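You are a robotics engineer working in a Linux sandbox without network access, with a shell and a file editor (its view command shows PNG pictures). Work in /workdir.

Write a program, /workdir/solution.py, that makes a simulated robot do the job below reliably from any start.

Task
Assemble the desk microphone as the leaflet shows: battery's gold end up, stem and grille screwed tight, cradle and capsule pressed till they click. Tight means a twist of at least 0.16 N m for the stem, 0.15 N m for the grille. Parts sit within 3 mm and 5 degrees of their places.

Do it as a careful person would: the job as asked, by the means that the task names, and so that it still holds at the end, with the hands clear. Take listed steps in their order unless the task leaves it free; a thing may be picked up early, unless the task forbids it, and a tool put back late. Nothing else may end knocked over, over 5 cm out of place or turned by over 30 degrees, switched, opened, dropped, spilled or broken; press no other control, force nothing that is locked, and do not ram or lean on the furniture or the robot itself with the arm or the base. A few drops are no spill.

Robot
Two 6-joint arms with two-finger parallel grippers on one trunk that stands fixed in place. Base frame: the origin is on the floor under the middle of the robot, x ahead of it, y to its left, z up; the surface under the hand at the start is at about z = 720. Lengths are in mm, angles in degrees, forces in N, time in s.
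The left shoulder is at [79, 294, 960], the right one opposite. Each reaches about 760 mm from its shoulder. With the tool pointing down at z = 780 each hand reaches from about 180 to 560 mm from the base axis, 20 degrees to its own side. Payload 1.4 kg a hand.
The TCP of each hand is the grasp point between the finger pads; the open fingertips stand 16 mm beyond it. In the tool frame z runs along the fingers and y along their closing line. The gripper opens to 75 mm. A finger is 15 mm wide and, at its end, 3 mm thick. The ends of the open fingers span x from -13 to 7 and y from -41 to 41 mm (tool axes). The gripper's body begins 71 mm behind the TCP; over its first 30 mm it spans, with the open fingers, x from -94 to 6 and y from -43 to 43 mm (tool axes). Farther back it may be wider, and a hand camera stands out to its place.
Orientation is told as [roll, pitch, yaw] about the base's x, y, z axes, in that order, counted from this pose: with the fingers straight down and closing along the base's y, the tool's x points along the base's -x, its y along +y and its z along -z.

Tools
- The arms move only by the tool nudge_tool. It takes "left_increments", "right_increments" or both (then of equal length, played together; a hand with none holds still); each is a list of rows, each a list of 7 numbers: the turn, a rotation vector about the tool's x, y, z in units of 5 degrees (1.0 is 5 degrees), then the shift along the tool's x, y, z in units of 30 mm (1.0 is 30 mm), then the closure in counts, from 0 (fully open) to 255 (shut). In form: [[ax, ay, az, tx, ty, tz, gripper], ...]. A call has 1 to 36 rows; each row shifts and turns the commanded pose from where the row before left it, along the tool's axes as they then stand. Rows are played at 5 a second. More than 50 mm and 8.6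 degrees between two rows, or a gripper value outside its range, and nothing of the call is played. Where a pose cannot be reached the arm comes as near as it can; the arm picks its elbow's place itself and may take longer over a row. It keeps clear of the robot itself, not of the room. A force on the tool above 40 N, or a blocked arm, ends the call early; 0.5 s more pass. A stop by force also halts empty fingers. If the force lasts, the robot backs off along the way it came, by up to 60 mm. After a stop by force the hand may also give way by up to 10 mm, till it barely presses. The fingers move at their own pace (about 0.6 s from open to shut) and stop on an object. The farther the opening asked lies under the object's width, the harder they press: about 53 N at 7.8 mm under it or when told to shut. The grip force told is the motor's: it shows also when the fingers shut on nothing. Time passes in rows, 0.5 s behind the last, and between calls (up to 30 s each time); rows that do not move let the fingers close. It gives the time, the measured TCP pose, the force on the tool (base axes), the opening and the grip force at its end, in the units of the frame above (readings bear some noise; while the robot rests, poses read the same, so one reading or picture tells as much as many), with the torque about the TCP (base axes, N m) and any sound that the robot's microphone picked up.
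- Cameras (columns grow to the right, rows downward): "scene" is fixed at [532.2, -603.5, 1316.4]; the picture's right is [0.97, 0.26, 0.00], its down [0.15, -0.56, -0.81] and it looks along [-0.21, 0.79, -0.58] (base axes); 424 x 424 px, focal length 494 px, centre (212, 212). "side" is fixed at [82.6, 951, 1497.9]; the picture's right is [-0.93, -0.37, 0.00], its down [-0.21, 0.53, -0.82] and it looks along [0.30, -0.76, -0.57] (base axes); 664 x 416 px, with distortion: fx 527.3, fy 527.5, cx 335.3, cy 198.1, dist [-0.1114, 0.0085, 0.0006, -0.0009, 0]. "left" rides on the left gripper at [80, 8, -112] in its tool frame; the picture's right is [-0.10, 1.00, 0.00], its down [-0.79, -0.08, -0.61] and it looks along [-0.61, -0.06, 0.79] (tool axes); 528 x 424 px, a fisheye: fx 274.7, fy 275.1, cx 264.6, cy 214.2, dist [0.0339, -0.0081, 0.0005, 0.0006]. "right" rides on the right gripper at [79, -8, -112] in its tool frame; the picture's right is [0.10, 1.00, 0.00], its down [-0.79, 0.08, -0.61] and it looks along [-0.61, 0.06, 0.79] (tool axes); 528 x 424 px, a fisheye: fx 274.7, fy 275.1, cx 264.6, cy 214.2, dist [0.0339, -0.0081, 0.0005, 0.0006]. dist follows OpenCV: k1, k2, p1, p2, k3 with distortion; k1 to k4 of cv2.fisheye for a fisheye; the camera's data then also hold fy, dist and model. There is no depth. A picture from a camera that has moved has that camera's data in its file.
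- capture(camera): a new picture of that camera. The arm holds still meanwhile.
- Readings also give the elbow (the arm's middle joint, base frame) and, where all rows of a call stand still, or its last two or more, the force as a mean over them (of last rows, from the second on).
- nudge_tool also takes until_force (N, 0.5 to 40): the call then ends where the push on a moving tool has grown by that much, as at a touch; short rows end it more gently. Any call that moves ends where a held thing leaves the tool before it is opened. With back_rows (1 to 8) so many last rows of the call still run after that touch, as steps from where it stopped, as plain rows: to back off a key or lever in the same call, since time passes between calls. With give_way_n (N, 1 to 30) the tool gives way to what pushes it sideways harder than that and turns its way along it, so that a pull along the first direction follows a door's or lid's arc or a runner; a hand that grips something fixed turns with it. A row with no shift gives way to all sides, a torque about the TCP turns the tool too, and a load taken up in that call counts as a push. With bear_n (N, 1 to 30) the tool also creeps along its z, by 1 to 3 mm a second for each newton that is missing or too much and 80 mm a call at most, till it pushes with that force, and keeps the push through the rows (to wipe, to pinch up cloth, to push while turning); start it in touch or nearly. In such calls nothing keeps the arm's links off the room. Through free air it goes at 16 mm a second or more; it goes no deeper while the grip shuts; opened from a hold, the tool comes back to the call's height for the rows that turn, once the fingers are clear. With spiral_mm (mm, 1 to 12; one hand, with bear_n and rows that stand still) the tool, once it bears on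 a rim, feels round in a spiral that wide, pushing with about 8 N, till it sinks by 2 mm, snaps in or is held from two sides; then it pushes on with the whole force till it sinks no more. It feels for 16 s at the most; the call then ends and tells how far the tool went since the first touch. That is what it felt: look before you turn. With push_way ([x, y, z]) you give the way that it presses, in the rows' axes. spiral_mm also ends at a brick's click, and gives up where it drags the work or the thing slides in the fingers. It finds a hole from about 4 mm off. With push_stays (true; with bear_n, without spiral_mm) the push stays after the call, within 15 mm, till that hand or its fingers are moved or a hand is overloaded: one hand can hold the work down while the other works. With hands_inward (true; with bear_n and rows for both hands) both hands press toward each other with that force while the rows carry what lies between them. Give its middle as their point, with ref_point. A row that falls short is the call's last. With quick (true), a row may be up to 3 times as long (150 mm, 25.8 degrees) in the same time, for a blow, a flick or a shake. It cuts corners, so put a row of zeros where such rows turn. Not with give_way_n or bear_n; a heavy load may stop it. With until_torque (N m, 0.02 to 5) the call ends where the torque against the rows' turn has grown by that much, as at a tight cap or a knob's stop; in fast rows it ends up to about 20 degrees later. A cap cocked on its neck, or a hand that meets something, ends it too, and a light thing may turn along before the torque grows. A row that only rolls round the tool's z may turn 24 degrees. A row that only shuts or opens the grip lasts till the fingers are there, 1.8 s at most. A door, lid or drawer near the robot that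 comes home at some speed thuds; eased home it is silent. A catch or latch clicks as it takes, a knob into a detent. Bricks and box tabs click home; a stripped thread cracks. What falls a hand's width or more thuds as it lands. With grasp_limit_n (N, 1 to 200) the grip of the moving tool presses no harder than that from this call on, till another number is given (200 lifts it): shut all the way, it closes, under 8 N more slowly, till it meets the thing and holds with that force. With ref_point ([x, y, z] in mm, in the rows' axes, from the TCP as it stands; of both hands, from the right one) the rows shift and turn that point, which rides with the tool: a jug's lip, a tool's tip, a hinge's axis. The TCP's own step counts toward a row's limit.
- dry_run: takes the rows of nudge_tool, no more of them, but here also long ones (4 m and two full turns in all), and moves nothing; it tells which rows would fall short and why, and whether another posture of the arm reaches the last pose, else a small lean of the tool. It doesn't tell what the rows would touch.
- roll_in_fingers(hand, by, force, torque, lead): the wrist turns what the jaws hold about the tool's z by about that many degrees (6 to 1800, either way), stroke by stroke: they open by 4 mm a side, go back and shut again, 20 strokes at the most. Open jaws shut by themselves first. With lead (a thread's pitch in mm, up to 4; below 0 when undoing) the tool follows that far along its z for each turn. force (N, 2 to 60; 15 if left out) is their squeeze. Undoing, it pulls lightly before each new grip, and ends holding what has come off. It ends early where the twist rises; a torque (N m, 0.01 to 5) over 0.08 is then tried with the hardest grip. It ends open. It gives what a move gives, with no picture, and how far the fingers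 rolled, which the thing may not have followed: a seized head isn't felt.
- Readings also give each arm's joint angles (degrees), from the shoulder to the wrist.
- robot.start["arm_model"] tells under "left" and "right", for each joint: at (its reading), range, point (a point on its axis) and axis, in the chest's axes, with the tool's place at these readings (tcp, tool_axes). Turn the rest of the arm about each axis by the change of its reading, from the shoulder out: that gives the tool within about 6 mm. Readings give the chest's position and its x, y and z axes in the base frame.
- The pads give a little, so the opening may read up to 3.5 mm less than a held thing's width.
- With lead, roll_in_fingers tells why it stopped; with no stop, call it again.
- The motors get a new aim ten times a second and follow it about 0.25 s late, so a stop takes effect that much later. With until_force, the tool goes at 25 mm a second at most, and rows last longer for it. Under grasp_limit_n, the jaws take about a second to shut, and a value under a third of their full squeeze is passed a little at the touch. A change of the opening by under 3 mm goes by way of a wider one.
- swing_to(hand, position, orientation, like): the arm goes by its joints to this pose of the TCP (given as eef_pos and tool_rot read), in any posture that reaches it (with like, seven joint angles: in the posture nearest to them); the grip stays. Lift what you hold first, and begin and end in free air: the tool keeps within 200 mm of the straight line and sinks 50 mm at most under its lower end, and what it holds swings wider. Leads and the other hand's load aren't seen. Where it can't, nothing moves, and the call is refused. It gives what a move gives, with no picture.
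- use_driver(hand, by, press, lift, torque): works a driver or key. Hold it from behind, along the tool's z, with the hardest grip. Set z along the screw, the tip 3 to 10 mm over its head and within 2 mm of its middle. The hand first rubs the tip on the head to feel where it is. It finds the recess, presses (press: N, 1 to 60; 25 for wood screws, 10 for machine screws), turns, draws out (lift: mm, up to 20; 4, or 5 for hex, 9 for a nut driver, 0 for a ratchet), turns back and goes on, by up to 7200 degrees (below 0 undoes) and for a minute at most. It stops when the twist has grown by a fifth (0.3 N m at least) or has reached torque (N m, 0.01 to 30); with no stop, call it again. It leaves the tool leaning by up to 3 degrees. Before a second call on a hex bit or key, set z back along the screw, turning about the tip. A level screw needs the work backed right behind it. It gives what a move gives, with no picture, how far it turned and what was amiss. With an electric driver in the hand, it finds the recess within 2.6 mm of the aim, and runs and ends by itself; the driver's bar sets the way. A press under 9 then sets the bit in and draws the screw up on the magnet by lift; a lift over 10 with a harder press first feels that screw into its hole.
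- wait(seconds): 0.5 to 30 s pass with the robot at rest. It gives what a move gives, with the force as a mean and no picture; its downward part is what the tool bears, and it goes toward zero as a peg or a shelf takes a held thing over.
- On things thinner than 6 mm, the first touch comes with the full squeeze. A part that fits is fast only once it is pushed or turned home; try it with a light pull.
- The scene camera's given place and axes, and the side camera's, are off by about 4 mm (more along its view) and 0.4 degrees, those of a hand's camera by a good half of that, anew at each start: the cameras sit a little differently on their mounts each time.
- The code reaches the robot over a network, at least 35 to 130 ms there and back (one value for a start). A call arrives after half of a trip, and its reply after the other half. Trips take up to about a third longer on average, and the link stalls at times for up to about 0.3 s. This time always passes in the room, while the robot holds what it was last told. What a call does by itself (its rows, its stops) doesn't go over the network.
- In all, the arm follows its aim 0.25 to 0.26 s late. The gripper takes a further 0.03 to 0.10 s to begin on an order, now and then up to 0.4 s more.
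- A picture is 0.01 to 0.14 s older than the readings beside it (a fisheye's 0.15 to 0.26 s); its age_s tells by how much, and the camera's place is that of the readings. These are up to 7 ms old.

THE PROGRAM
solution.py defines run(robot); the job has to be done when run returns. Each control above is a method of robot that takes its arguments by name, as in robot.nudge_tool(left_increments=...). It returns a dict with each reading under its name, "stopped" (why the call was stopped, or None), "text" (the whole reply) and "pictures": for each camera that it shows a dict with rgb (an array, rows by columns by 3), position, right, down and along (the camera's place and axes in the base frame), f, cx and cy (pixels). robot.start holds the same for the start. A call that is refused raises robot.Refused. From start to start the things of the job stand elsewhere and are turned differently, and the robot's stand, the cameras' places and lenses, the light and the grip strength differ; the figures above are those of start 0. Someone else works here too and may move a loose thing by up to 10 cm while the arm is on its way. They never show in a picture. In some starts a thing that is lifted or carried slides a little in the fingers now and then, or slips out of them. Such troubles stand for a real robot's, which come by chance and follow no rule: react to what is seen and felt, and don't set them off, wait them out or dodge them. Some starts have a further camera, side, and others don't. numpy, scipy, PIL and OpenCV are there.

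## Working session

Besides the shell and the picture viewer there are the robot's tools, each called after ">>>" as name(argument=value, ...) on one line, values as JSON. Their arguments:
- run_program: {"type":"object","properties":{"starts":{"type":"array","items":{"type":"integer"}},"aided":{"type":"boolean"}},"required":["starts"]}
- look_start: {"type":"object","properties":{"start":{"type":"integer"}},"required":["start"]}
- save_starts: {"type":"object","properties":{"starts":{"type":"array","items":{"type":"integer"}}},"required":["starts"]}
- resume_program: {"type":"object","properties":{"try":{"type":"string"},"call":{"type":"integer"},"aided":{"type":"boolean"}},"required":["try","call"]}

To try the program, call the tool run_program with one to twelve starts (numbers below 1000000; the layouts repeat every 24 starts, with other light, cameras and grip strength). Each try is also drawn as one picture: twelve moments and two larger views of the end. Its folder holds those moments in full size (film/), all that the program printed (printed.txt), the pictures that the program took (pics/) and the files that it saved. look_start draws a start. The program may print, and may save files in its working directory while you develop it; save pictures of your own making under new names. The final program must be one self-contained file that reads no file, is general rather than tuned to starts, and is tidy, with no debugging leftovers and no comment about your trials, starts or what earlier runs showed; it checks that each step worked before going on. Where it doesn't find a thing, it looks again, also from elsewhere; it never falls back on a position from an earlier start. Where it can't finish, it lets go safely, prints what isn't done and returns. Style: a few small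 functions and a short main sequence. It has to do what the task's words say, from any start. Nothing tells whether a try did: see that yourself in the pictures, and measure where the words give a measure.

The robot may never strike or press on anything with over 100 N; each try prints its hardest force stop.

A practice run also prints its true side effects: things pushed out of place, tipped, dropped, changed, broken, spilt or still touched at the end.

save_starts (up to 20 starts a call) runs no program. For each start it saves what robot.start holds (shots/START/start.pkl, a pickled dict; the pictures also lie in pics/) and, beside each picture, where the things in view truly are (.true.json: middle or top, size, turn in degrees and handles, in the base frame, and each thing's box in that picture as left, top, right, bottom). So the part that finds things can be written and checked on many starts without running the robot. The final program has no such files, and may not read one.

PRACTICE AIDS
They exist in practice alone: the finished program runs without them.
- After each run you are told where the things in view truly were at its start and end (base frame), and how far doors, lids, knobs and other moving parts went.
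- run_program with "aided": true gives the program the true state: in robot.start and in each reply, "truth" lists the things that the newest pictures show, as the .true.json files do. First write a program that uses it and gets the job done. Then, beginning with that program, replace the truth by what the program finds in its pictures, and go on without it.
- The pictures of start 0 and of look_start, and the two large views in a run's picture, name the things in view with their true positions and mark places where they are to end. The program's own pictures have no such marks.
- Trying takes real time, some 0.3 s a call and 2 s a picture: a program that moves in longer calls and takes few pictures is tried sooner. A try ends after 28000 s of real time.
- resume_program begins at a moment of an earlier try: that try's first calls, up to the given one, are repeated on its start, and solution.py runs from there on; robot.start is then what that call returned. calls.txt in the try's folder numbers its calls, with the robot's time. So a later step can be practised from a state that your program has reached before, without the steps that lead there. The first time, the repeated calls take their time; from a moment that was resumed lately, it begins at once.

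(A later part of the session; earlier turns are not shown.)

```bash
cd /workdir; cat src/e_find.py src/f_world.py
```

```text
# -------------------------------------------------------------------------------- finding

def patch(materials, points):
    """Points that show one of these materials, with the way that they face."""
    points = np.array(points, float)
    return materials.split(), points, np.broadcast_to(Z, points.shape)


def cap(materials, z, *radii):
    return patch(materials, np.vstack([ring(radius, z, count=12) for radius in radii]))


def wall(materials, radius, *heights):
    points = np.vstack([ring(radius, z, count=8) for z in heights])
    return materials.split(), points, points * (1, 1, 0) / radius


def on_sheet(across, up):
    return [SHEET[0] + a * (SHEET[1] - SHEET[0]) + u * (SHEET[3] - SHEET[0]) for a in across for u in up]


PATCHES = {                                   # the first two serve the coarse search
    "foot": [patch("dark", np.vstack([oblong(-44, 44, -56, 56, PLATE, 12)[::2], ring(28, PLATE, count=10)])),
             patch("table", [row[:3] for ends in itertools.pairwise(oblong(-62, 62, -74, 74, 9)[[0, 5, 10, 15, 0]])
                             for row in along(*ends, 25)]),
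             patch("black", oblong(-3, 3, SOCKET - 1.5, SOCKET + 1.5, PLATE)[::5])],
    "holder": [patch("white", [(x, y, 16.2) for x in (-80, -50, -35, -20, 20, 32) for y in (-12, 12)]),
               patch("table", [(x, y, 8) for x in (-95, -55, -25, 5, 47) for y in (-30, 30)] + [(-98, 0, 8), (50, 0, 8)]),
               patch("dark black", np.vstack([ring(2, 21, count=4), ring(3, 16.2, (-66, 0), 4)]))],
    "leaflet": [patch("white steel", on_sheet(np.linspace(0.02, 0.98, 16), [0.02])),
                patch("table", [(x, -68, 0) for x in np.linspace(-200, 200, 16)]),
                patch("white steel", on_sheet([0.02, 0.98], [0.02, 0.05, 0.08, 0.11])),
                patch("table", on_sheet([-0.02, 1.02], [0, 0.02, 0.04, 0.06]))],
    "body": [wall("blue", 20.9, 10, 25, 40), cap("steel", 71, 16), cap("table blue", 71, 26)],
    "cradle": [cap("dark black", 41, 10, 23), cap("table", 27, 38), wall("cord black", 26.7, 20, 33)],
    "grille": [cap("steel", 47, 7, 16), cap("table mirror", 47, 27), wall("mirror", 22, 12, 30)],
    "sleeve": [cap("orange", 32, 6, 13), wall("orange", 17.4, 8, 20), cap("table orange", 32, 22)],
    "capsule": [cap("dark", 32, 3, 7), wall("gold", 12.9, 8, 20), cap("table gold", 32, 17)],
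    "battery": [cap("gold", 48.7, 4.5), wall("green", 6.9, 8, 17, 26), cap("table gold green", 48.7, 11)],
    "stem": [cap("steel", 36, 9.5), cap("table mirror", 36, 17), wall("mirror", 13, 10, 22)],
}
NEEDED = {"foot": 1.42, "holder": 1.3, "leaflet": 1.1, "body": 1.2, "cradle": 1.3, "grille": 1.27,
          "sleeve": 1.2, "capsule": 1.25, "battery": 1.1, "stem": 1.23}       # the rating that counts as a find
LEEWAY = np.array([1.5, 1.5, 2.5, 1, 1, 1.5])  # how far a find by colours may be from the edges' fit


def likeness(patches, poses, camera, picture, others=()):
    """How well the picture's colours fit the patches at these poses (0 to 1)."""
    views, shares = inv(camera.pose) @ poses, []
    eyes = inv(views)[..., None, :3, 3]
    for materials, points, normals in patches:
        pixels = picture.project(carry(views, points))
        weights = (((eyes - points) * normals).sum(-1) / norm(eyes - points)).clip(0) * picture.shows(pixels)
        if others:
            weights *= ~hidden(carry(poses, points), camera, others)
        fits = np.max([picture.materials[name][picture.index(pixels)] for name in materials], axis=0)
        doubt = 0.05 * len(points)
        shares.append(((weights * fits).sum(-1) + 0.3 * doubt) / (weights.sum(-1) + doubt))
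    return np.prod(shares, axis=0) ** (1 / len(shares))


def candidates(body, poses, camera, picture):
    """The few poses near these at which the body's colours fit best."""
    patches = PATCHES[body.name][:4 if body.name == "leaflet" else 2]
    scores = likeness(patches, poses, camera, picture)
    for _ in range(5):
        if not len(scores) or scores.max() < 0.45:
            break
        pose = poses[scores.argmax()]
        scores[(norm(poses[:, :3, 3] - pose[:3, 3]) < 25) & (poses[:, :3, 0] @ pose[:3, 0] > 0.8)] = 0
        for width in (3, 1.5):
            tries = pose @ frame(*np.split(RANDOM.normal(0, width, (150, 6)) * body.freedom, 2, axis=1))
            pose = tries[likeness(patches, tries, camera, picture).argmax()]
        yield pose


def rating(body, pose, camera, picture, others):
    """How well colours and edges fit the body near a pose (0 to 2), and what share of it is in view."""
    kept, (body.parent, body.local) = (body.parent, body.local), (None, pose)
    sighting = Sighting(body, camera, picture, [body, *others])
    if len(sighting.points) >= 14:
        sighting.search(LEEWAY)
        fit = pose @ frame(*np.split(sighting.step, 2))
        sighting.score += likeness(PATCHES[body.name], fit, camera, picture, others)
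    body.parent, body.local = kept
    return sighting.score, sighting.share


def best_fit(body, poses, camera, picture, others):
    """The best rating of the body near any of these poses, and that pose."""
    found = [(rating(body, pose, camera, picture, others)[0], pose) for pose in candidates(body, poses, camera, picture)]
    return max(found, key=lambda pair: pair[0], default=(0, None))


def poses_in_view(body, camera, picture, others):
    """Poses all over the table at which the picture might show the body."""
    yaws = {"foot": range(0, 360, 15), "holder": range(-165, 0, 15)}.get(body.name, [0])
    places = table_grid(10 if body.freedom[5] else 5).reshape(-1, 3)
    first = PATCHES[body.name][0]
    places = places[likeness([first], frame(places), camera, picture) > (0.15 if body.freedom[5] else 0.31)]
    middles = places + first[1][:, 2].mean() * Z
    keep = picture.shows(picture.project(carry(inv(camera.pose), middles))) & ~hidden(middles, camera, others)
    for other in others:
        keep &= other.shape.distance(carry(inv(other.pose), places + 15 * Z)) > 4
    return frame(places[keep, None], np.outer(yaws, Z)).reshape(-1, 4, 4)


def table_grid(step):
    return np.moveaxis(np.mgrid[130:790:step, -460:500:step, TABLE_Z:TABLE_Z + 1], 0, -1)[:, :, 0]


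# ---------------------------------------------------------------------------------- world

CELL = 8
CELLS = table_grid(CELL)


class World:
    """All that is known: the arms, the things, and where the table is bare."""

    def __init__(self, robot):
        self.robot, self.estimate, self.clicks, self.failures = robot, Filter(), 0, 0
        self.things = {name: Body(name, SHAPES[name], self.estimate) for name in (*PATCHES, "shield")}
        self.things["next leaflet"] = Body("leaflet", SHAPES["leaflet"], self.estimate)
        self.arms = [Arm(side, self) for side in ("left", "right")]
        self.bare, self.from_clutter = np.zeros(CELLS.shape[:2]), np.full(CELLS.shape[:2], 100.0)
        self.take(robot.start)

    @property
    def known(self):
        return [body for body in self.things.values() if body.known]

    def whim(self, count=None):
        """Random factors on the merits of plans, so that a plan that has failed isn't made again."""
        return RANDOM.uniform(1 - 0.12 * min(self.failures, 4), 1, count)

    def listen(self, reply):
        self.clicks += any(line.startswith("heard") and "snap" in line for line in reply["text"].splitlines())
        return reply

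    def take(self, reply):
        self.listen(reply)
        for arm in self.arms:
            arm.take(reply)

    def clearance(self, points, ignored=()):
        """The points' distance from the table, the robot's platform and the things."""
        gaps = np.minimum(points[..., 2] - TABLE_Z, PLATFORM.distance(points) - 10)
        for body in self.known:
            if body not in ignored:
                gaps = np.minimum(gaps, body.shape.distance(carry(inv(body.pose), points)))
        return gaps

    def capture(self, arm):
        """A picture from the arm's camera, once the arm has come to rest."""
        self.take(self.robot.wait(seconds=0.5))
        return self.listen(self.robot.capture(camera=arm.side))["pictures"][arm.side]

    def look(self, arm, data=None):
        """Corrects the estimate by a picture from the arm's camera; paper is too soft for that."""
        picture = Picture(data or self.capture(arm))
        rigid = [body for body in self.known if body.name != "leaflet"]
        return picture, absorb(self.estimate, arm.camera, picture, arm.hand[:2] + rigid,
                               arm.hand + arm.other.hand + self.known)

    def survey(self, arm, data=None):
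        """Looks, and searches the picture for all that is unknown or not where it was."""
        picture, sightings = self.look(arm, data)
        for key, body in self.things.items():
            if body.name == "leaflet":
                self.search_leaflet(body, -550 * (key != "leaflet"), arm, picture)
            elif body.parent is None and body.name in PATCHES:
                self.search(body, arm, picture)
        self.map_table(arm, picture)
        return picture, sightings

    def search(self, body, arm, picture):
        others = arm.hand + arm.other.hand + [other for other in self.known if other.root is not body]
        riders = [other for other in self.known if other.parent and other.root.name == body.name == "foot"]
        view, needed = (arm.camera, picture, others + riders), NEEDED[body.name]
        present, share = rating(body, body.pose, *view) if body.known else (0, 1)
        if present > needed - 0.15:
            return
        best, pose = best_fit(body, poses_in_view(body, arm.camera, picture, others), *view)
        self.log(body, present, best, pose, share)
        if best > needed + 0.1 * (share < 0.5):
            body.put(None, pose, body.freedom * (50, 50, 0, 0, 0, 20))
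            absorb(self.estimate, arm.camera, picture, [body], [body, *others, *riders], LEEWAY)
            if body.name == "holder" and not self.things["shield"].known:
                self.things["shield"].put(body, frame(4 * Z), (0.5, 0.5, 0.3, 2.5, 2.5, 3))
        elif share > 0.7 and present < needed - 0.45:
            body.known = False

    def search_leaflet(self, body, aside, arm, picture):
        """The leaflets stand side by side behind the holder."""
        holder = self.things["holder"]
        if holder.known:
            view = arm.camera, picture, arm.hand + [other for other in self.known if other is not body]
            places = np.mgrid[aside:aside + 260:10, 110:210:6, -12:13:3].reshape(3, -1).T
            best, pose = best_fit(body, holder.pose @ frame(places * (1, 1, 0), places * Z), *view)
            present = rating(body, body.pose, *view)[0] if body.known else 0
            self.log(body, present, best, pose, 1)
            if best > max(NEEDED["leaflet"], present + 0.1, min(body.rated, 1.45)):
                body.put(holder, inv(holder.pose) @ pose, np.zeros(6))
                body.rated = best

    def log(self, *a):
        pass

    def map_table(self, arm, picture):
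        """Notes where the picture shows bare table (up to 1) and where something else (down to -1)."""
        points = carry(inv(arm.camera.pose), CELLS)
        pixels = picture.project(points)
        seen = picture.shows(pixels) & (norm(points) < 1.6 * (arm.camera.pose[2, 3] - TABLE_Z))
        seen[seen] = ~hidden(CELLS[seen], arm.camera, arm.hand + self.known)
        green = np.maximum(picture.materials["table"], picture.materials["mirror"])[picture.index(pixels)] > 0.15
        self.bare[seen] = (self.bare + np.where(green, 1, -0.6))[seen].clip(-1, 1)
        self.bare[self.clearance(CELLS + 25 * Z) < 14] = 0
        self.from_clutter = CELL * distance_transform_edt(cv2.blur(self.bare, (2, 2)) > -0.5)

    def clutter_gaps(self, points):
        """The points' distance from what lies on the table unknown, taken as 30 mm high."""
        cells = np.rint((points - CELLS[0, 0])[..., :2] / CELL).clip(0, np.array(self.bare.shape) - 1).astype(int)
        return np.hypot(self.from_clutter[cells[..., 0], cells[..., 1]], (points[..., 2] - TABLE_Z - 30).clip(0))

    def bare_spots(self, count):
        """Some roomy places on the table, where both arms reach well."""
        free = CELL * distance_transform_edt(self.bare > 0)
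        free = np.minimum(free, self.clearance(CELLS + 70 * Z))
        merits = (free.clip(0, 70) - 0.1 * norm(CELLS - (400, 0, TABLE_Z)) + RANDOM.uniform(0, 10, free.shape))[free > 35]
        return CELLS[free > 35][np.argsort(-merits)[:count * 5:5]]

    def outlook(self, point):
        """An arm and a pose from which its camera has a good view of a place on the table."""
        options = []
        for arm in self.arms:
            turns, pitches = np.mgrid[-60:61:15, -10:51:10].reshape(2, -1)
            radial = np.degrees(np.arctan2(*(point - arm.kin.mount)[1::-1]))
            poses = stance(point, radial / 2 + turns, pitches) @ frame(np.outer(-215 - abs(pitches), Z))
            room = arm.room(poses, arm.width, beside=(arm.other.rest, 75)).clip(0, 0.6)
            merits = room - abs(pitches - 15) / 150 - abs(turns) / 300 + RANDOM.uniform(0, 0.2, len(room))
            options += [(merit, arm, pose) for merit, pose in zip(merits[room > 0.3], poses[room > 0.3])]
        return max(options, key=lambda option: option[0], default=(0, None, None))[1:]
```

```bash
cd /workdir; cat src/g_plan.py src/h_job.py
```

```text
# ------------------------------------------------------------------------------- planning

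# A part's width between the pads, the height at which it is held and the squeeze (N); what it goes
# onto; and the heights of its underside as it meets that, as it is let go, and at the end.
Part = namedtuple("Part", "width grip squeeze mate entry rest seat")
PARTS = {
    "stem": Part(26, 21, 45, "foot", 30, 24.4, 18),
    "cradle": Part(53.4, 25, 200, "stem", 66, 54, 54),
    "body": Part(41.8, 42, 200, "cradle", 95, 71, 71),
    "battery": Part(13.8, 44, 45, "body", 142, 114, 105),
    "capsule": Part(25.8, 19, 200, "body", 156, 136, 136),
    "sleeve": Part(34.8, 17, 15, "capsule", 174, 142, 142),
    "grille": Part(44, 28, 45, "body", 174, 136.5, 133),
    "shield": Part(7.6, 150, 200, "foot", 17.5, 4, 4),
}
CLICKING = "cradle", "capsule"
HOVER, LIFT = 45, 25                          # how far from a grip the open hand waits, and a load
SPARE = 12                                    # how much wider than a part the fingers open
PITCHES = (-42, -35, -25, -12, 0, 12, 22, 32, 40, 46, 51, 54, 57, 60)
Grip = namedtuple("Grip", "local width cost")  # the tool's pose in a part's frame
Strokes = namedtuple("Strokes", "merit arm pitch first last")


def grip_at(height, pitch, heading=0, lead=8):
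    """A grip on a part's axis, which crosses the fingers so far beyond the TCP."""
    return stance(height * Z, heading, pitch) @ frame(-lead * Z)


def grips_of(name):
    """The ways to hold a part, the best first, and the turns about its axis that make no difference."""
    part, turns = PARTS[name], np.arange(0, 360, 5)
    grips = [Grip(grip_at(part.grip + rise, pitch, 0, lead), part.width, abs(pitch - 5) / 150 + rise / 30)
             for pitch in PITCHES for rise, lead in ((0, 8), (6, 8), (6, 12), (10, 12))[:2 + 2 * (pitch > 45)]
             if part.grip + rise <= SHAPES[name].height - 3]
    if name == "shield":
        turns = (0, 180)
        grips += [Grip(frame(146 * Z) @ spin(Y, roll) @ grip_at(0, pitch, 90, 4), 60, 0.1 + np.hypot(pitch, roll) / 150)
                  for pitch in PITCHES for roll in (-30, -15, 0, 15, 30)]
    return sorted(grips, key=lambda grip: grip.cost), spin(Z, turns)


def seat_of(world, name, height):
    """A part's pose at a height over its place, upright on the axis of what it goes onto."""
    foot, mate = world.things["foot"], world.things[PARTS[name].mate]
    if mate is foot:
        return foot.pose @ frame((0, SOCKET if name == "shield" else STUD, height))
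    top = (inv(foot.pose) @ mate.pose @ frame(mate.shape.height * Z))[:2, 3]
    return foot.pose @ frame((*top, height))


def ways_out(arm, body, tools, width, beside=None):
    """For each pose of a grip, the room on the open fingers' best straight way out, and that way."""
    back, across = -tools[:, :3, 2], tools[:, :3, 1]
    up = Z - across * across[:, 2:]
    ways = np.array([back, back + up, up])
    ways /= norm(ways)[..., None]
    poses = frame(np.multiply.outer((HOVER / 2, HOVER), ways)) @ tools
    room = arm.room(poses, width + SPARE, [body], beside or (arm.other.rest, 75)).min(0)
    best = (room.clip(None, 0.6) - [[0], [0.01], [0.02]]).argmax(0), np.arange(len(tools))
    return room[best], ways[best]


def best_pose(arm, body, poses, grip, lift):
    """Which of the body's poses leaves the arm most room to come, grip and lift, and that room."""
    tools = poses @ grip.local
    room = arm.room(raised(tools, np.array([[0], [lift]])), grip.width + SPARE, [body], (arm.other.rest, 75)).min(0)
    good = room > max(0, 0.5 * room.max())
    if good.any():
        room[good] = np.minimum(room[good], ways_out(arm, body, tools[good], grip.width)[0])
        room[~good] = room[~good].clip(None, 0)
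    merits = room + (0.1 * (np.roll(room, 2) + np.roll(room, -2)) if len(room) > 2 else 0)
    merits = merits * arm.world.whim(len(room)) + 0.0005 * arm.kin.slack(tools).clip(0, 60) - 0.0005 * abs(arm.kin.solve(tools)[:, 5])
    return merits.argmax(), room[merits.argmax()]


def plan_grip(world, body, seats=(), lift=0):
    """The arm and the grip with most room both at the body and at one of the seats."""
    (grips, turns), best = grips_of(body.name), (0, None, None)
    for grip, arm in itertools.product(grips, world.arms):
        if best[0] < 1 - grip.cost:
            turn, room = best_pose(arm, body, body.pose @ turns, grip, LIFT)
            if room > 0 and len(seats):
                room = min(room, best_pose(arm, body, (seats[:, None] @ turns).reshape(-1, 4, 4), grip, lift)[1])
            merit = np.interp(room, (0, 0.6, 1), (0, 0.9, 1)) * (1 - grip.cost) * world.whim()
            if merit > best[0]:
                best = merit, arm, grip._replace(local=turns[turn] @ grip.local)
    return best


def plan_strokes(body, arms, height, longest, beside=None):
    """The arm, and its pitch and headings, for the best strokes round the body."""
    options, headings, width = [Strokes(0, None, 0, 0, 0)], np.arange(200, -201, -5), PARTS[body.name].width
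    for arm, pitch in itertools.product(arms, (0, 10, 20, 30, 40, 50)):
        tools = frame(body.pose[:3, 3]) @ grip_at(height, pitch, headings)
        room = arm.room(tools, width + SPARE, [body], beside or (arm.other.rest, 75))
        firsts = np.flatnonzero(room > 0.15)
        for first, entry in zip(firsts, ways_out(arm, body, tools[firsts], width, beside)[0]):
            least = np.minimum.accumulate(room[first:first + longest // 5 + 1]).clip(None, entry)
            merits = (least.clip(0, 0.6) + least / 50) * np.sqrt(np.arange(len(least))) * (least > 0.15) * (1 - pitch / 80)
            options.append(Strokes(merits.max() * arm.world.whim(), arm, pitch, headings[first], headings[first + merits.argmax()]))
    return max(options, key=lambda strokes: strokes.merit)


def plan_steadying(world, body, grille):
    """An arm and a low grip on the body that leave the other arm room for strokes round the grille."""
    best, axis = (0, None, None, None), frame(body.pose[:3, 3])
    for arm, heading in itertools.product(world.arms, range(-100, 101, 10)):
        grip = Grip(grip_at(33, 72, heading, 11), PARTS["body"].width, 0)
        room = best_pose(arm, body, axis[None], grip, 0)[1]
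        if room > 0.1:
            strokes = plan_strokes(grille, [arm.other], 33, 45, (axis @ grip.local, grip.width))
            if min(room, 0.6) * strokes.merit > best[0]:
                best = min(room, 0.6) * strokes.merit, arm, grip._replace(local=inv(body.pose) @ axis @ grip.local), strokes
    return best


# ------------------------------------------------------------------------------- handling

LOOKOUTS = [np.array((x, y, TABLE_Z)) for x in (330, 470, 610) for y in (0, 220, -220)]
SLIDE = np.array([2.5, 0.2, 2.5, 0.3, 4, 0.3])  # how far a thing may have slid between the pads


def height_of(body):
    return body.pose[2, 3] - TABLE_Z


def find(world, needed):
    """Looks round till all that matters is known, first where a lost thing last stood."""
    def missing():
        loose = [world.things[name] for name in PATCHES if name not in ("holder", "leaflet")]
        if world.things["shield"].root is not world.things["foot"]:
            loose += [world.things["holder"], world.things["leaflet"]]
        return [body for body in loose if not body.known]

    for sweep in range(2):
        for place in [body.pose[:3, 3] for body in missing() if body.pose[2, 3]] + LOOKOUTS:
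            arm, pose = world.outlook(place) if missing() else (None, None)
            if arm:
                arm.other.travel(arm.other.rest)
                arm.travel(pose)
                world.survey(arm)
        lost = [body.name for body in (needed, needed.root, world.things["foot"]) if not body.known]
        if not lost:
            return
    raise Trouble(f"the {lost[0]} is nowhere to be seen")


def check_on(arm, body):
    """Looks whether the body is still where it was, and searches for all that isn't."""
    before = body.pose
    arm.world.survey(arm)
    if not body.root.known or norm(body.pose[:3, 3] - before[:3, 3]) > 15:
        raise Trouble(f"the {body.root.name} isn't where it was")


def reach(arm, body, grip, beside=None):
    """Brings the open fingers round a body, correcting their way by pictures."""
    way = ways_out(arm, body, (body.pose @ grip.local)[None], grip.width, beside)[1][0]
    arm.set_grip(grip.width + SPARE)
    arm.travel(frame(HOVER * way) @ body.pose @ grip.local)
    check_on(arm, body)
    arm.grip, arm.retreat = grip, frame(HOVER * way) @ body.pose @ grip.local
    arm.creep(frame(16 * way) @ body.pose @ grip.local, -way, pace=20, near=8)
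    arm.world.look(arm)
    if not body.seen:
        check_on(arm, body)
    arm.creep(body.pose @ grip.local, -way)
    if norm((inv(body.pose @ grip.local) @ arm.pose)[:3, 3]) > 4:
        raise Trouble(f"the fingers don't get round the {body.name}")


def shut(arm, squeeze):
    arm.set_grip(0, grasp_limit_n=squeeze)
    if not arm.gripping:
        raise Trouble("the fingers haven't got hold of it")


def take_hold(arm, body):
    """Grips the body, which then rides between the pads."""
    shut(arm, PARTS[body.name].squeeze)
    miss = inv(arm.pose) @ body.pose @ arm.grip.local
    body.put(arm.kin, frame(miss[:3, 3] * (1, 0, 1), turn_of(miss) * Y) @ inv(arm.grip.local), np.zeros(6))
    body.slacken((0.8, 0.3, 0.6, 0.5, 0.5, 0.5))
    arm.held = body


def let_go(arm, parent, pose, spread):
    """Opens the fingers, leaving what they held at this pose on its parent."""
    arm.ease()
    way = ways_out(arm, arm.held, arm.pose[None], arm.grip.width)[1][0]
    arm.held.put(parent, inv(parent.pose) @ pose if parent else pose, spread)
    arm.held, arm.retreat = None, frame(HOVER * way) @ arm.pose
    withdraw(arm)


def withdraw(arm):
    """Takes the hand back to where it last waited; a load that has slipped out counts as lost."""
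    if arm.held and not arm.gripping:
        arm.held.put(None, frame((*arm.pose[:2, 3], TABLE_Z)), np.zeros(6))
        arm.held.known, arm.held = False, None
    if arm.retreat is not None:
        goal, arm.retreat = arm.retreat, None
        if not arm.held:
            arm.ease()
            arm.set_grip(arm.grip.width + SPARE)
        arm.line(between(arm.pose, goal, [0.25])[0])
        arm.line(goal)


def pick(world, body):
    """Lifts a part with a grip that also suits its place. Returns the arm."""
    part = PARTS[body.name]
    _, arm, grip = plan_grip(world, body, seat_of(world, body.name, part.rest)[None], part.entry - part.rest + LIFT)
    if arm is None:
        raise Trouble(f"there is no room to take the {body.name} to its place")
    arm.other.travel(arm.other.rest)
    reach(arm, body, grip)
    take_hold(arm, body)
    arm.retreat = raised(arm.pose, LIFT)
    withdraw(arm)
    if not arm.held:
        raise Trouble("it slipped out")
    world.look(arm)
    return arm


def place(world, arm):
    """Carries the held part over its place, lowers it onto its mate and lets go."""
    body, foot = arm.held, world.things["foot"]
    part, turns = PARTS[body.name], grips_of(body.name)[1]
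    mate, grip = world.things[part.mate], arm.grip._replace(local=inv(body.local))
    turn, room = best_pose(arm, body, seat_of(world, body.name, part.rest) @ turns, grip, part.entry - part.rest + LIFT)
    if room <= 0:
        set_down(world, arm)
        raise Trouble("this grip doesn't suit its place")
    aside = frame(RANDOM.normal(0, 0.4 * min(body.tries, 2), 3) * (1, 1, 0))

    def tool_at(height):
        return aside @ seat_of(world, body.name, height) @ turns[turn] @ inv(body.local)

    arm.other.travel(arm.other.rest)
    arm.travel(tool_at(part.entry + LIFT))
    body.slacken(SLIDE)
    check_on(arm, mate)
    arm.retreat = tool_at(part.entry + LIFT)
    for above in (14, 6):
        arm.creep(tool_at(part.entry + above), -Z, near=2)
        body.slacken(SLIDE / 4)
        world.look(arm)
    body.tries += 1
    lower(arm, tool_at)
    foot.slacken_own((1, 1, 0, 0, 0, 1))
    if height_of(body) > part.entry - 0.4 * (part.entry - part.rest):
        raise Trouble("it doesn't go in")
    drop = max(height_of(body) - part.rest, 0) / 2 + (part.rest - part.seat) * (body.name == "battery")
    let_go(arm, mate, seat_of(world, body.name, max(height_of(body), part.rest) - drop) @ turns[turn],
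           (0.3, 0.3, 1.5 + drop / 2, 0.5, 0.5, 0))
    world.look(arm)


def is_home(world, body, height):
    """Whether a part is down at a height, and has clicked if it should."""
    return height_of(body) < height and (body.name not in CLICKING or world.clicks > 0)


def lower(arm, tool_at):
    """Lowers the held part, and pushes it harder once it has entered its mate."""
    body, part = arm.held, PARTS[arm.held.name]
    goal = tool_at(part.rest - 5 * (body.name != "battery"))
    arm.press(goal, 6)
    if height_of(body) < part.entry - 3:
        arm.press(goal, 16, lambda: is_home(arm.world, body, part.rest + 1))


def set_down(world, arm):
    """Stands the held part on a bare spot, or the shield back in its holder."""
    body, holder = arm.held, world.things["holder"]
    spots = frame(world.bare_spots(6)) if body.name != "shield" else holder.pose[None] @ frame(4 * Z)
    poses = (spots[:, None] @ grips_of(body.name)[1]).reshape(-1, 4, 4)
    index, room = best_pose(arm, body, poses, arm.grip._replace(local=inv(body.local)), LIFT) if len(poses) else (0, 0)
    if room <= 0:
        raise Trouble(f"there is no room to set the {body.name} down")
    arm.travel(raised(poses[index], LIFT) @ inv(body.local))
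    body.slacken(SLIDE)
    world.look(arm)
    arm.creep(raised(poses[index], -3) @ inv(body.local), -Z)
    if body.name == "shield":
        let_go(arm, holder, poses[index], (0.5, 0.5, 0.3, 2.5, 2.5, 3))
    else:
        let_go(arm, None, poses[index], 2 * body.freedom)
    world.look(arm)


# ------------------------------------------------------------------------------ fastening

def press_home(world, body):
    """Presses a part that isn't yet down on its seat, or hasn't clicked where it should."""
    part = PARTS[body.name]
    if not (body.seen and is_home(world, body, part.seat + 2)):
        _, arm, grip = plan_grip(world, body)
        if arm is None:
            raise Trouble("there is no room to press it")
        arm.other.travel(arm.other.rest)
        reach(arm, body, grip)
        shut(arm, part.squeeze)
        arm.press(raised(body.pose, part.seat - 6 - height_of(body)) @ grip.local, 20)
        body.slacken_own((0.3, 0.3, height_of(body) - part.seat + 1, 0.5, 0.5, 0))
        withdraw(arm)
        world.look(arm)
        if not (body.seen and is_home(world, body, part.seat + 2)):
            raise Trouble("it isn't home")


def stroke(arm, body, strokes, height, slow, press):
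    """Grips, turns clockwise and opens. Returns the angle turned and whether the twist stopped it."""
    def tools(first, last, pace, level):
        headings = np.linspace(first, last, int(abs(last - first) / pace) + 2)[1:]
        return frame((*body.pose[:2, 3], level)) @ grip_at(0, strokes.pitch, headings)

    shut(arm, 200 if slow else 30)
    start = arm.pose
    last = max(strokes.last, strokes.first - 50) if slow else strokes.last
    level = (arm.pose @ frame(8 * Z))[2, 3]
    stopped = arm.follow(tools(strokes.first, last, 1.5 if slow else 6.5, level), bear_n=press,
                         push_way=(-arm.pose[2, :3]).tolist(), until_torque=0.35 if slow else 0.2)
    turned = -turn_of(arm.pose @ inv(start))[2]
    arm.ease()
    arm.set_grip(arm.grip.width + SPARE)
    body.root.slacken_own((0.7, 0.7, 0, 0, 0, 1))
    body.slacken_own((0.1, 0.1, 0.7, 0.2, 0.2, 0))
    arm.follow(tools(strokes.first - max(turned, 8), strokes.first, 7.5, body.pose[2, 3] + height))
    return turned, stopped


def screw(world, body, strokes, height, angle, beside=None):
    """Turns a part stroke by stroke, by an angle at most. Returns whether it has come tight."""
    arm, slow, tight = strokes.arm, beside is not None, False
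    if arm is None:
        raise Trouble("there is no room to turn it")
    local = inv(body.pose) @ frame(body.pose[:3, 3]) @ grip_at(height, strokes.pitch, strokes.first)
    reach(arm, body, Grip(local, PARTS[body.name].width, 0), beside)
    while angle > 0 and not tight:
        turned, stopped = stroke(arm, body, strokes, height, slow, 14 if slow and not beside else 4)
        angle, tight, slow = angle - max(turned, 20), slow and stopped, stopped or beside is not None
        world.look(arm)
    withdraw(arm)
    return tight


def screw_alone(world, body, angle):
    strokes = plan_strokes(body, world.arms, PARTS[body.name].grip + 2, 170)
    if strokes.arm:
        strokes.arm.other.travel(strokes.arm.other.rest)
    return screw(world, body, strokes, PARTS[body.name].grip + 2, angle)


def screw_stem(world, stem):
    if not screw_alone(world, stem, 2600) or height_of(stem) > PARTS["stem"].seat + 2:
        raise Trouble("it hasn't come tight on its seat")


def screw_grille(world, grille):
    """Runs the grille down, and tightens it while the other hand keeps the body from turning."""
    body = world.things["body"]
    screw_alone(world, grille, 400 * (height_of(grille) - PARTS["grille"].seat))
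    _, arm, grip, strokes = plan_steadying(world, body, grille)
    if arm is None:
        raise Trouble("there is no room for two hands")
    arm.other.travel(arm.other.rest)
    reach(arm, body, grip)
    shut(arm, 200)
    body.slacken_own((0.3, 0.3, 0.3, 1, 1, 0))
    tight = screw(world, grille, strokes, 33, 600, (arm.pose, arm.width))
    arm.other.travel(arm.other.rest)
    withdraw(arm)
    body.slacken_own((0.3, 0.3, 0.3, 1, 1, 0))
    world.look(arm)
    if not tight or height_of(grille) > PARTS["grille"].seat + 2:
        raise Trouble("it hasn't come tight on its seat")


# -------------------------------------------------------------------------------- the job

def fit(world, body):
    """Puts a part in its place and fastens it, trying again from wherever a try has left it."""
    world.clicks = 0
    for world.failures in range(8):
        try:
            find(world, body)
            if body.root is not world.things["foot"]:
                place(world, next((arm for arm in world.arms if arm.held), None) or pick(world, body))
            return {"stem": screw_stem, "grille": screw_grille}.get(body.name, press_home)(world, body)
        except (Trouble, world.robot.Refused) as trouble:
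            print(f"{body.name}: {trouble}")
            for arm in sorted(world.arms, key=lambda arm: -arm.pose[2, 3]):
                withdraw(arm)
    raise Trouble(f"the {body.name} can't be fitted")


def clear_hands(world):
    """Sets down what is still held and takes both hands away."""
    for arm in world.arms:
        try:
            withdraw(arm)
            if arm.held:
                set_down(world, arm)
            arm.travel(arm.rest)
        except (Trouble, world.robot.Refused) as trouble:
            print(f"The {arm.side} hand stays where it is: {trouble}")


def run(robot):
    world, left = World(robot), list(PARTS)
    try:
        for arm in world.arms:
            world.survey(arm, robot.start["pictures"][arm.side])
        while left:
            fit(world, world.things[left[0]])
            left.pop(0)
    except (Trouble, robot.Refused) as trouble:
        print(f"Stopped: {trouble}")
    clear_hands(world)
    print(f"Not done: {', '.join(left)}" if left else "The microphone is assembled.")
```

```bash
cd /workdir; ls; ls tools; cat tools/dv.py; cat tools/dev_solution.py; cat tools/st.sh tools/lg.sh tools/build.sh tools/ed.py; cat tools/py
```

```text
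pics
runs
shots
solution.py
src
src_old
src_old2
src_old3
src_old4
start0
state_a.pkl
state_b.pkl
state_c.pkl
state_d.pkl
state_e.pkl
state_f.pkl
state_g.pkl
state_h.pkl
state_i.pkl
state_j.pkl
state_k.pkl
state_l.pkl
state_m.pkl
state_n.pkl
state_o.pkl
state_p.pkl
state_q.pkl
tools
view
__pycache__
ba.py
build.sh
c1.py
c2.py
c3.py
c4.py
c5.py
c6.py
c7.py
c8.py
dev.py
dev_solution.py
dv.py
ed.py
h.py
kin.py
last.sh
ld.py
lg.sh
m.py
mic.py
mic_old.py
mont.py
p1.py
p2.py
p3.py
py
replay.py
st.sh
summ.py
sv.py
t1.py
t10.py
t11.py
t12.py
t13.py
t14.py
t15.py
t16.py
t17.py
t18.py
t19.py
t2.py
t3.py
t4.py
t5.py
t6.py
t7.py
t8.py
t9.py
vis.py
# dev wrapper: logging and saved states round mic.run
from h import *
import traceback
VERB=int(os.environ.get('VERB',1))
def tr(w,n):
    t=w.robot.truth.get(NAMES[n])
    return None if t is None else np.array([*t['centre'][:2],t['foot_top_z'][0]-720,t['yaw'],t['tilt']])
def wrap(obj,name,before=None,after=None):
    f=getattr(obj,name)
    def g(*a,**k):
        if before: before(*a,**k)
        r=f(*a,**k)
        if after: after(r,*a,**k)
        return r
    setattr(obj,name,g)
N=[0]
def P(w,*a): print('%3d'%w.robot.n,*a,flush=True)
def hd(p):
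    return 'p%.0f h%.0f'%(np.degrees(np.arcsin(-p[2,0])),np.degrees(np.arctan2(-p[0,1],p[1,1])))
def rel(w,n):
    "true and estimated offset of a part from its axis on the foot, in base axes"
    f,t=tr(w,'foot'),tr(w,n)
    if f is None or t is None: return ''
    F=frame([f[0],f[1],720],[0,0,f[3]]);b=w.things[n];y=SOCKET if n=='shield' else STUD
    c=w.robot.truth[NAMES[n]]['centre']
    e=b.pose@frame([0,0,b.shape.height/2]);E=(e-w.things['foot'].pose@frame([0,y,0]))[:3,3]
    return 'true %s z%.0f tilt%.0f yaw%.0f | est %s z%.1f tilt%.0f'%(np.array(c[:2])-(F@frame([0,y,0]))[:2,3],t[2],t[4],t[3],E[:2],height_of(b),np.degrees(np.arccos(min(1,b.pose[2,2]))))
CUR=['stem'];PRE=[0,'']
def looked(r,w,arm,data=None):
    pic,S=r;N[0]+=1;show(pic,S).save('o%03d.jpg'%N[0],quality=88)
    n=CUR[0];b=w.things[n];s=S.get(b)
    t=tr(w,n);near=b.known and t is not None and norm((b.pose-w.things['foot'].pose)[:2,3])<60
    P(w,' look%d %s'%(N[0],arm.side[0])+PRE[1],'%s %.2f/%.2f%s'%(n[:4],s.score,s.quality,'' if s.seen else '!') if s else '-','miss:'+','.join(k.name[:4] for k,g in S.items() if not g.seen and k is not b),
      rel(w,n) if near else 'true %s est %s'%(t,b.pose[:3,3]-[0,0,720]) if b.known else '')
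def save(w,tag):
    r=w.robot;w.robot=None
    pickle.dump((w,r.n,r.truth,N[0]),open('state_%s.pkl'%tag,'wb'));w.robot=r
def install():
    wrap(World,'look',after=looked)
    def cap0(w,a): PRE[0]=a.kin.read
    def cap1(r,w,a): m=inv(PRE[0])@a.kin.read;PRE[1]=' settle %.1f/%.1f'%(norm(m[:3,3]),norm(turn_of(m))) if norm(m[:3,3])>.4 else ''
    wrap(World,'capture',cap0,cap1)
    def log(w,body,present,best,pose,share):
        if body.name!='leaflet' and (body.known and share>.7 or best>NEEDED[body.name]) and (w.robot.n or body.known): P(w,'  search',body.name,'known' if body.known else '','present %.2f share %.2f best %.2f'%(present,share,best),pose[:2,3] if pose is not None else '',tr(w,body.name))
    World.log=log
    def fit0(w,b): CUR[0]=b.name;save(w,b.name);P(w,'=====',b.name,'t=%.0f'%w.robot.last.get('t',0),'foot',tr(w,'foot'))
    wrap(mic,'fit',before=fit0)
    wrap(mic,'plan_grip',after=lambda r,w,b,*a:P(w,'plan %.2f'%r[0],r[1] and r[1].side,r[1] and hd(b.pose@r[2].local)+' z%.0f w%.0f'%(r[2].local[2,3],r[2].width)))
    wrap(mic,'reach',after=lambda r,a,b,g,*k:P(a.world,'reached',a.side[0],hd(a.pose),(inv(b.pose@g.local)@a.pose)[:3,3],turn_of(inv(b.pose@g.local)@a.pose),'push %.1f'%a.push))
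    def tk(r,a,b): P(a.world,'held w%.1f'%a.width)
    wrap(mic,'take_hold',after=tk)
    def scr(w,b,s,h,angle,beside=None): save(w,'screw_%s%d'%(b.name,beside is not None));P(w,'screw',s.arm and s.arm.side,'p%d %d..%d angle %.0f'%(s.pitch,s.first,s.last,angle))
    wrap(mic,'screw',before=scr)
    wrap(mic,'stroke',after=lambda r,a,b,s,h,slow,press:P(a.world,' stroke',slow*'slow','%.0f'%r[0],r[1]*'STOP',LAST[0],'foot',tr(a.world,'foot'),'body %s'%tr(a.world,'body')[3:] if b.name=='grille' else ''))
    def played(r,a,steps,**k):
        l=a.world.robot.last
        if 'until_torque' in k: LAST[0]='T%s F%s'%(np.array(l[a.side+'_torque'])*100,np.array(l[a.side+'_force']))
        if LOW[0]: LOW.append('%.1f/%.0f'%(height_of(a.held) if a.held else a.pose[2,3]-720,a.push))
    wrap(Arm,'play',after=played)
    def low0(*a): LOW[:]=[1]
    def low1(r,a,g): P(a.world,'lower',hd(a.pose),*LOW[1:],'off',(a.pose-g(0))[:2,3]);LOW[:]=[0]
    wrap(mic,'lower',low0,low1)
    def cr1(r,a,goal,way,pace=12,push=6,near=.8):
        m=(goal-a.pose)[:3,3]
        if m@way>near or near<1 and norm(m)>3: P(a.world,'creep short',m,'q',a.kin.joints,*LOW[1:],'F',np.array(a.world.robot.last[a.side+'_force']))
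        LOW[:]=[0]
    def cr0(*a,**k): LOW[:]=[1]
    wrap(Arm,'creep',cr0,cr1)
LAST=[''];LOW=[0]
def final(w):
    w.robot.capture(camera='scene')
    for n in PARTS: print('END',n,rel(w,n))
    g,b,s,f=[tr(w,n) for n in('grille','body','stem','foot')]
    if all(x is not None for x in(g,b,s,f)): print('END grille-body %.0f stem-foot %.0f'%((g[3]-b[3])%360,(s[3]-f[3])%360))
def logged(f):
    def g(*a,**k):
        out=sys.stdout;sys.stdout=open('log.txt','w',buffering=1)
        try: f(*a,**k)
        except Exception: traceback.print_exc(file=sys.stdout)
        sys.stdout=out
    return g
@logged
def whole(robot):
    install();W=[];wrap(World,'__init__',after=lambda r,w,rb:W.append(w));t0=time.time()
    mic.run(Rec(robot))
    if W[0].robot.truth: final(W[0])
    print('calls',W[0].robot.n,'looks',N[0],'real %.0f cpu %.0f'%(time.time()-t0,time.process_time()))
def restore(robot,run,tag):
    import glob
    install();w,n,truth,N[0]=pickle.load(open(glob.glob('/workdir/runs/%s/state_%s.pkl'%(run,tag))[0],'rb'))
    w.robot=Rec(robot);w.robot.n=n;w.robot.truth=truth
    for b in w.things.values(): b.shape=SHAPES[b.name]
    w.failures=0
    return w
@logged
def go_on(robot,run,tag,upto=None):
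    w=restore(robot,run,tag);names=list(PARTS);first=tag.replace('screw_','').rstrip('01')
    try:
        for n in names[names.index(first):names.index(upto)+1 if upto else None]: mic.fit(w,w.things[n])
    except Trouble as e: print('Stopped',e)
    clear_hands(w);final(w)
import sys; sys.path.insert(0,'/workdir/tools')
import dv
def run(robot): dv.whole(robot)
# usage: st.sh rundirs...   (troubles and end state)
cd /workdir; for r in "$@"; do echo "## $r"; grep -E '^(stem|cradle|body|battery|capsule|sleeve|grille|shield):|^Stopped|^Not done|^The |^calls|Error|  File|heard: [^s]|END grille-' runs/$r/log.txt | sed 's/; the commanded pose is now the measured one//' | cut -c1-200 | uniq -c | sed 's/^ *1 //; s/  */ /g'; grep '^END' runs/$r/log.txt | grep true | sed 's/END \(...\)[a-z]* true/\1/; s/ yaw.*//; s/  */ /g; s/\[ /[/; s/ \]/]/; s/tilt/t/' | tr '\n' ';'; echo; done
# usage: lg.sh rundir [from-part [to-part]]   (short log: no stroke looks)
cd /workdir; awk -v a="$2" -v b="$3" '/=====/{ if (a!="" && $0 ~ a) on=1; if (b!="" && $0 ~ b) on=0 } (a==""||on){print}' runs/$1/log.txt | sed 's/ miss: / /; s/  */ /g; s/\[ /[/g; s/ \]/]/g; s/\.\([] ]\)/\1/g; s/; the commanded pose is now the measured one//' | cut -c1-${W:-190}
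cd /workdir; cat src/[a-z]_*.py > tools/mic.py
import glob
def sub(a,b):
    fs=[f for f in sorted(glob.glob('/workdir/src/*.py')) if a in open(f).read()]
    assert len(fs)==1 and open(fs[0]).read().count(a)==1,(a,fs)
    s=open(fs[0]).read(); open(fs[0],'w').write(s.replace(a,b))
#!/bin/sh
PYTHONPATH=$PYTHONPATH:/workdir/tools OMP_NUM_THREADS=1 OPENBLAS_NUM_THREADS=1 exec python "$@"
```

```bash
cd /workdir; cat tools/h.py; ls runs | tail -30; cat runs/041_start51/printed.txt | head -50; head -c 3000 runs/041_start51/calls.txt
```

```text
# dev harness
import sys,os,pickle,time; sys.path.insert(0,'/workdir/tools')
from mic import *
import mic
from PIL import Image
np.set_printoptions(precision=1,suppress=True,linewidth=220)
NAMES={'foot':'cast foot','holder':'pop shield','sleeve':'foam sleeve','body':'microphone body','cradle':'shock cradle','grille':'grille','shield':'pop shield','stem':'stem','capsule':'capsule','battery':'battery','leaflet':'leaflet','next leaflet':'leaflet2'}
def true_pose(truth,n):
    t=truth[NAMES[n]];return frame([*t['centre'][:2],724 if n=='shield' else 720],[0,0,t['yaw']])
def note(T,things):
    for t in things:
        n=t['name']
        if n=='leaflet' and t['centre'][1]>330: n='leaflet2'
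        T[n]=t
    return T
def show(pic,S,s=2):
    im=cv2.resize(pic.data['rgb'],None,fx=s,fy=s,interpolation=cv2.INTER_CUBIC)
    for b,g in S.items():
        for u in g.linearise()[0]: cv2.circle(im,(int((u[0]+.5)*s*16-8),int((u[1]+.5)*s*16-8)),12,(255,0,255) if g.seen else (255,255,0),-1,cv2.LINE_AA,4)
    return Image.fromarray(im)
def extra(r):
    return [l for l in r['text'].split('\n') if not l.startswith(('stops so far','left_','right_','chest','left joints','right joints','truth','t:'))]
class Rec:
    def __init__(s,robot): s._r=robot; s.start=robot.start; s.Refused=robot.Refused; s.n=0; s.last=robot.start; s.truth=note({},robot.start.get('truth',[]))
    def __getattr__(s,k):
        if k.startswith('_'): raise AttributeError(k)
        def f(**a):
            r=getattr(s._r,k)(**a); s.n+=1; note(s.truth,r.get('truth',[]));s.last=r
            if k=='capture':
                if 'heard' in r['text']: print('  [%d] in capture'%s.n,r['text'][:200])
            elif extra(r) and 'every row is in reach' not in r['text']: print('  [%d]'%s.n,' / '.join(extra(r))[:200])
            return r
        return f
def init(w,T):
    for n,b in w.things.items():
        if not b.known and NAMES[n] in T: b.put(None,true_pose(T,n),[1,1,0,0,0,1*(b.name in('foot','holder','shield','leaflet'))])
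class Fake:
    def __init__(s,st): s.start=st; s.Refused=Exception
def raw(run,k):
    "the k-th look of a run"
    import glob
    fs=sorted([f for f in glob.glob('/workdir/runs/%s/pics/*.png'%run) if '/000_' not in f and ('left' in f or 'right' in f)],key=lambda f:int(os.path.basename(f).split('_')[0]))
    return fs[k-3]
def load_pic(f):
    import json
    d=json.load(open(f.replace('.png','.json')));d['rgb']=np.array(Image.open(f).convert('RGB'));return d
def fake_take(arm,data,local0,width=None):
    "sets the arm's reading from a picture's camera pose (local0: nominal camera mount)"
    p=camera_pose(data)@inv(local0);s=arm.side
    arm.take({s+'_eef_pos':p[:3,3],s+'_tool_rot':Rotation.from_matrix((p@inv(DOWN))[:3,:3]).as_euler('xyz',degrees=True),s+'_width':width or arm.width,s+'_force':(0,0,0)})
def load_state(run,tag):
    w,n,truth,N=pickle.load(open('/workdir/runs/%s/state_%s.pkl'%(run,tag),'rb'))
    for b in w.things.values(): b.shape=SHAPES[b.name]
    w.failures=0;return w
027_start45
027_start46
027_start47
028_start1
029_start23
030_start23
031_start23
031_start4
032_start23
032_start4
033_start23
034_start23
034_start4
035_start4
036_start4
037_start4
038_start25
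039_start48
039_start49
039_start50
039_start51
040_start50
041_start49
041_start50
041_start52
041_start53
041_start54
041_start55
042_start54
042_start58cat: runs/041_start51/printed.txt: No such file or directory
head: cannot open 'runs/041_start51/calls.txt' for reading: No such file or directory
```

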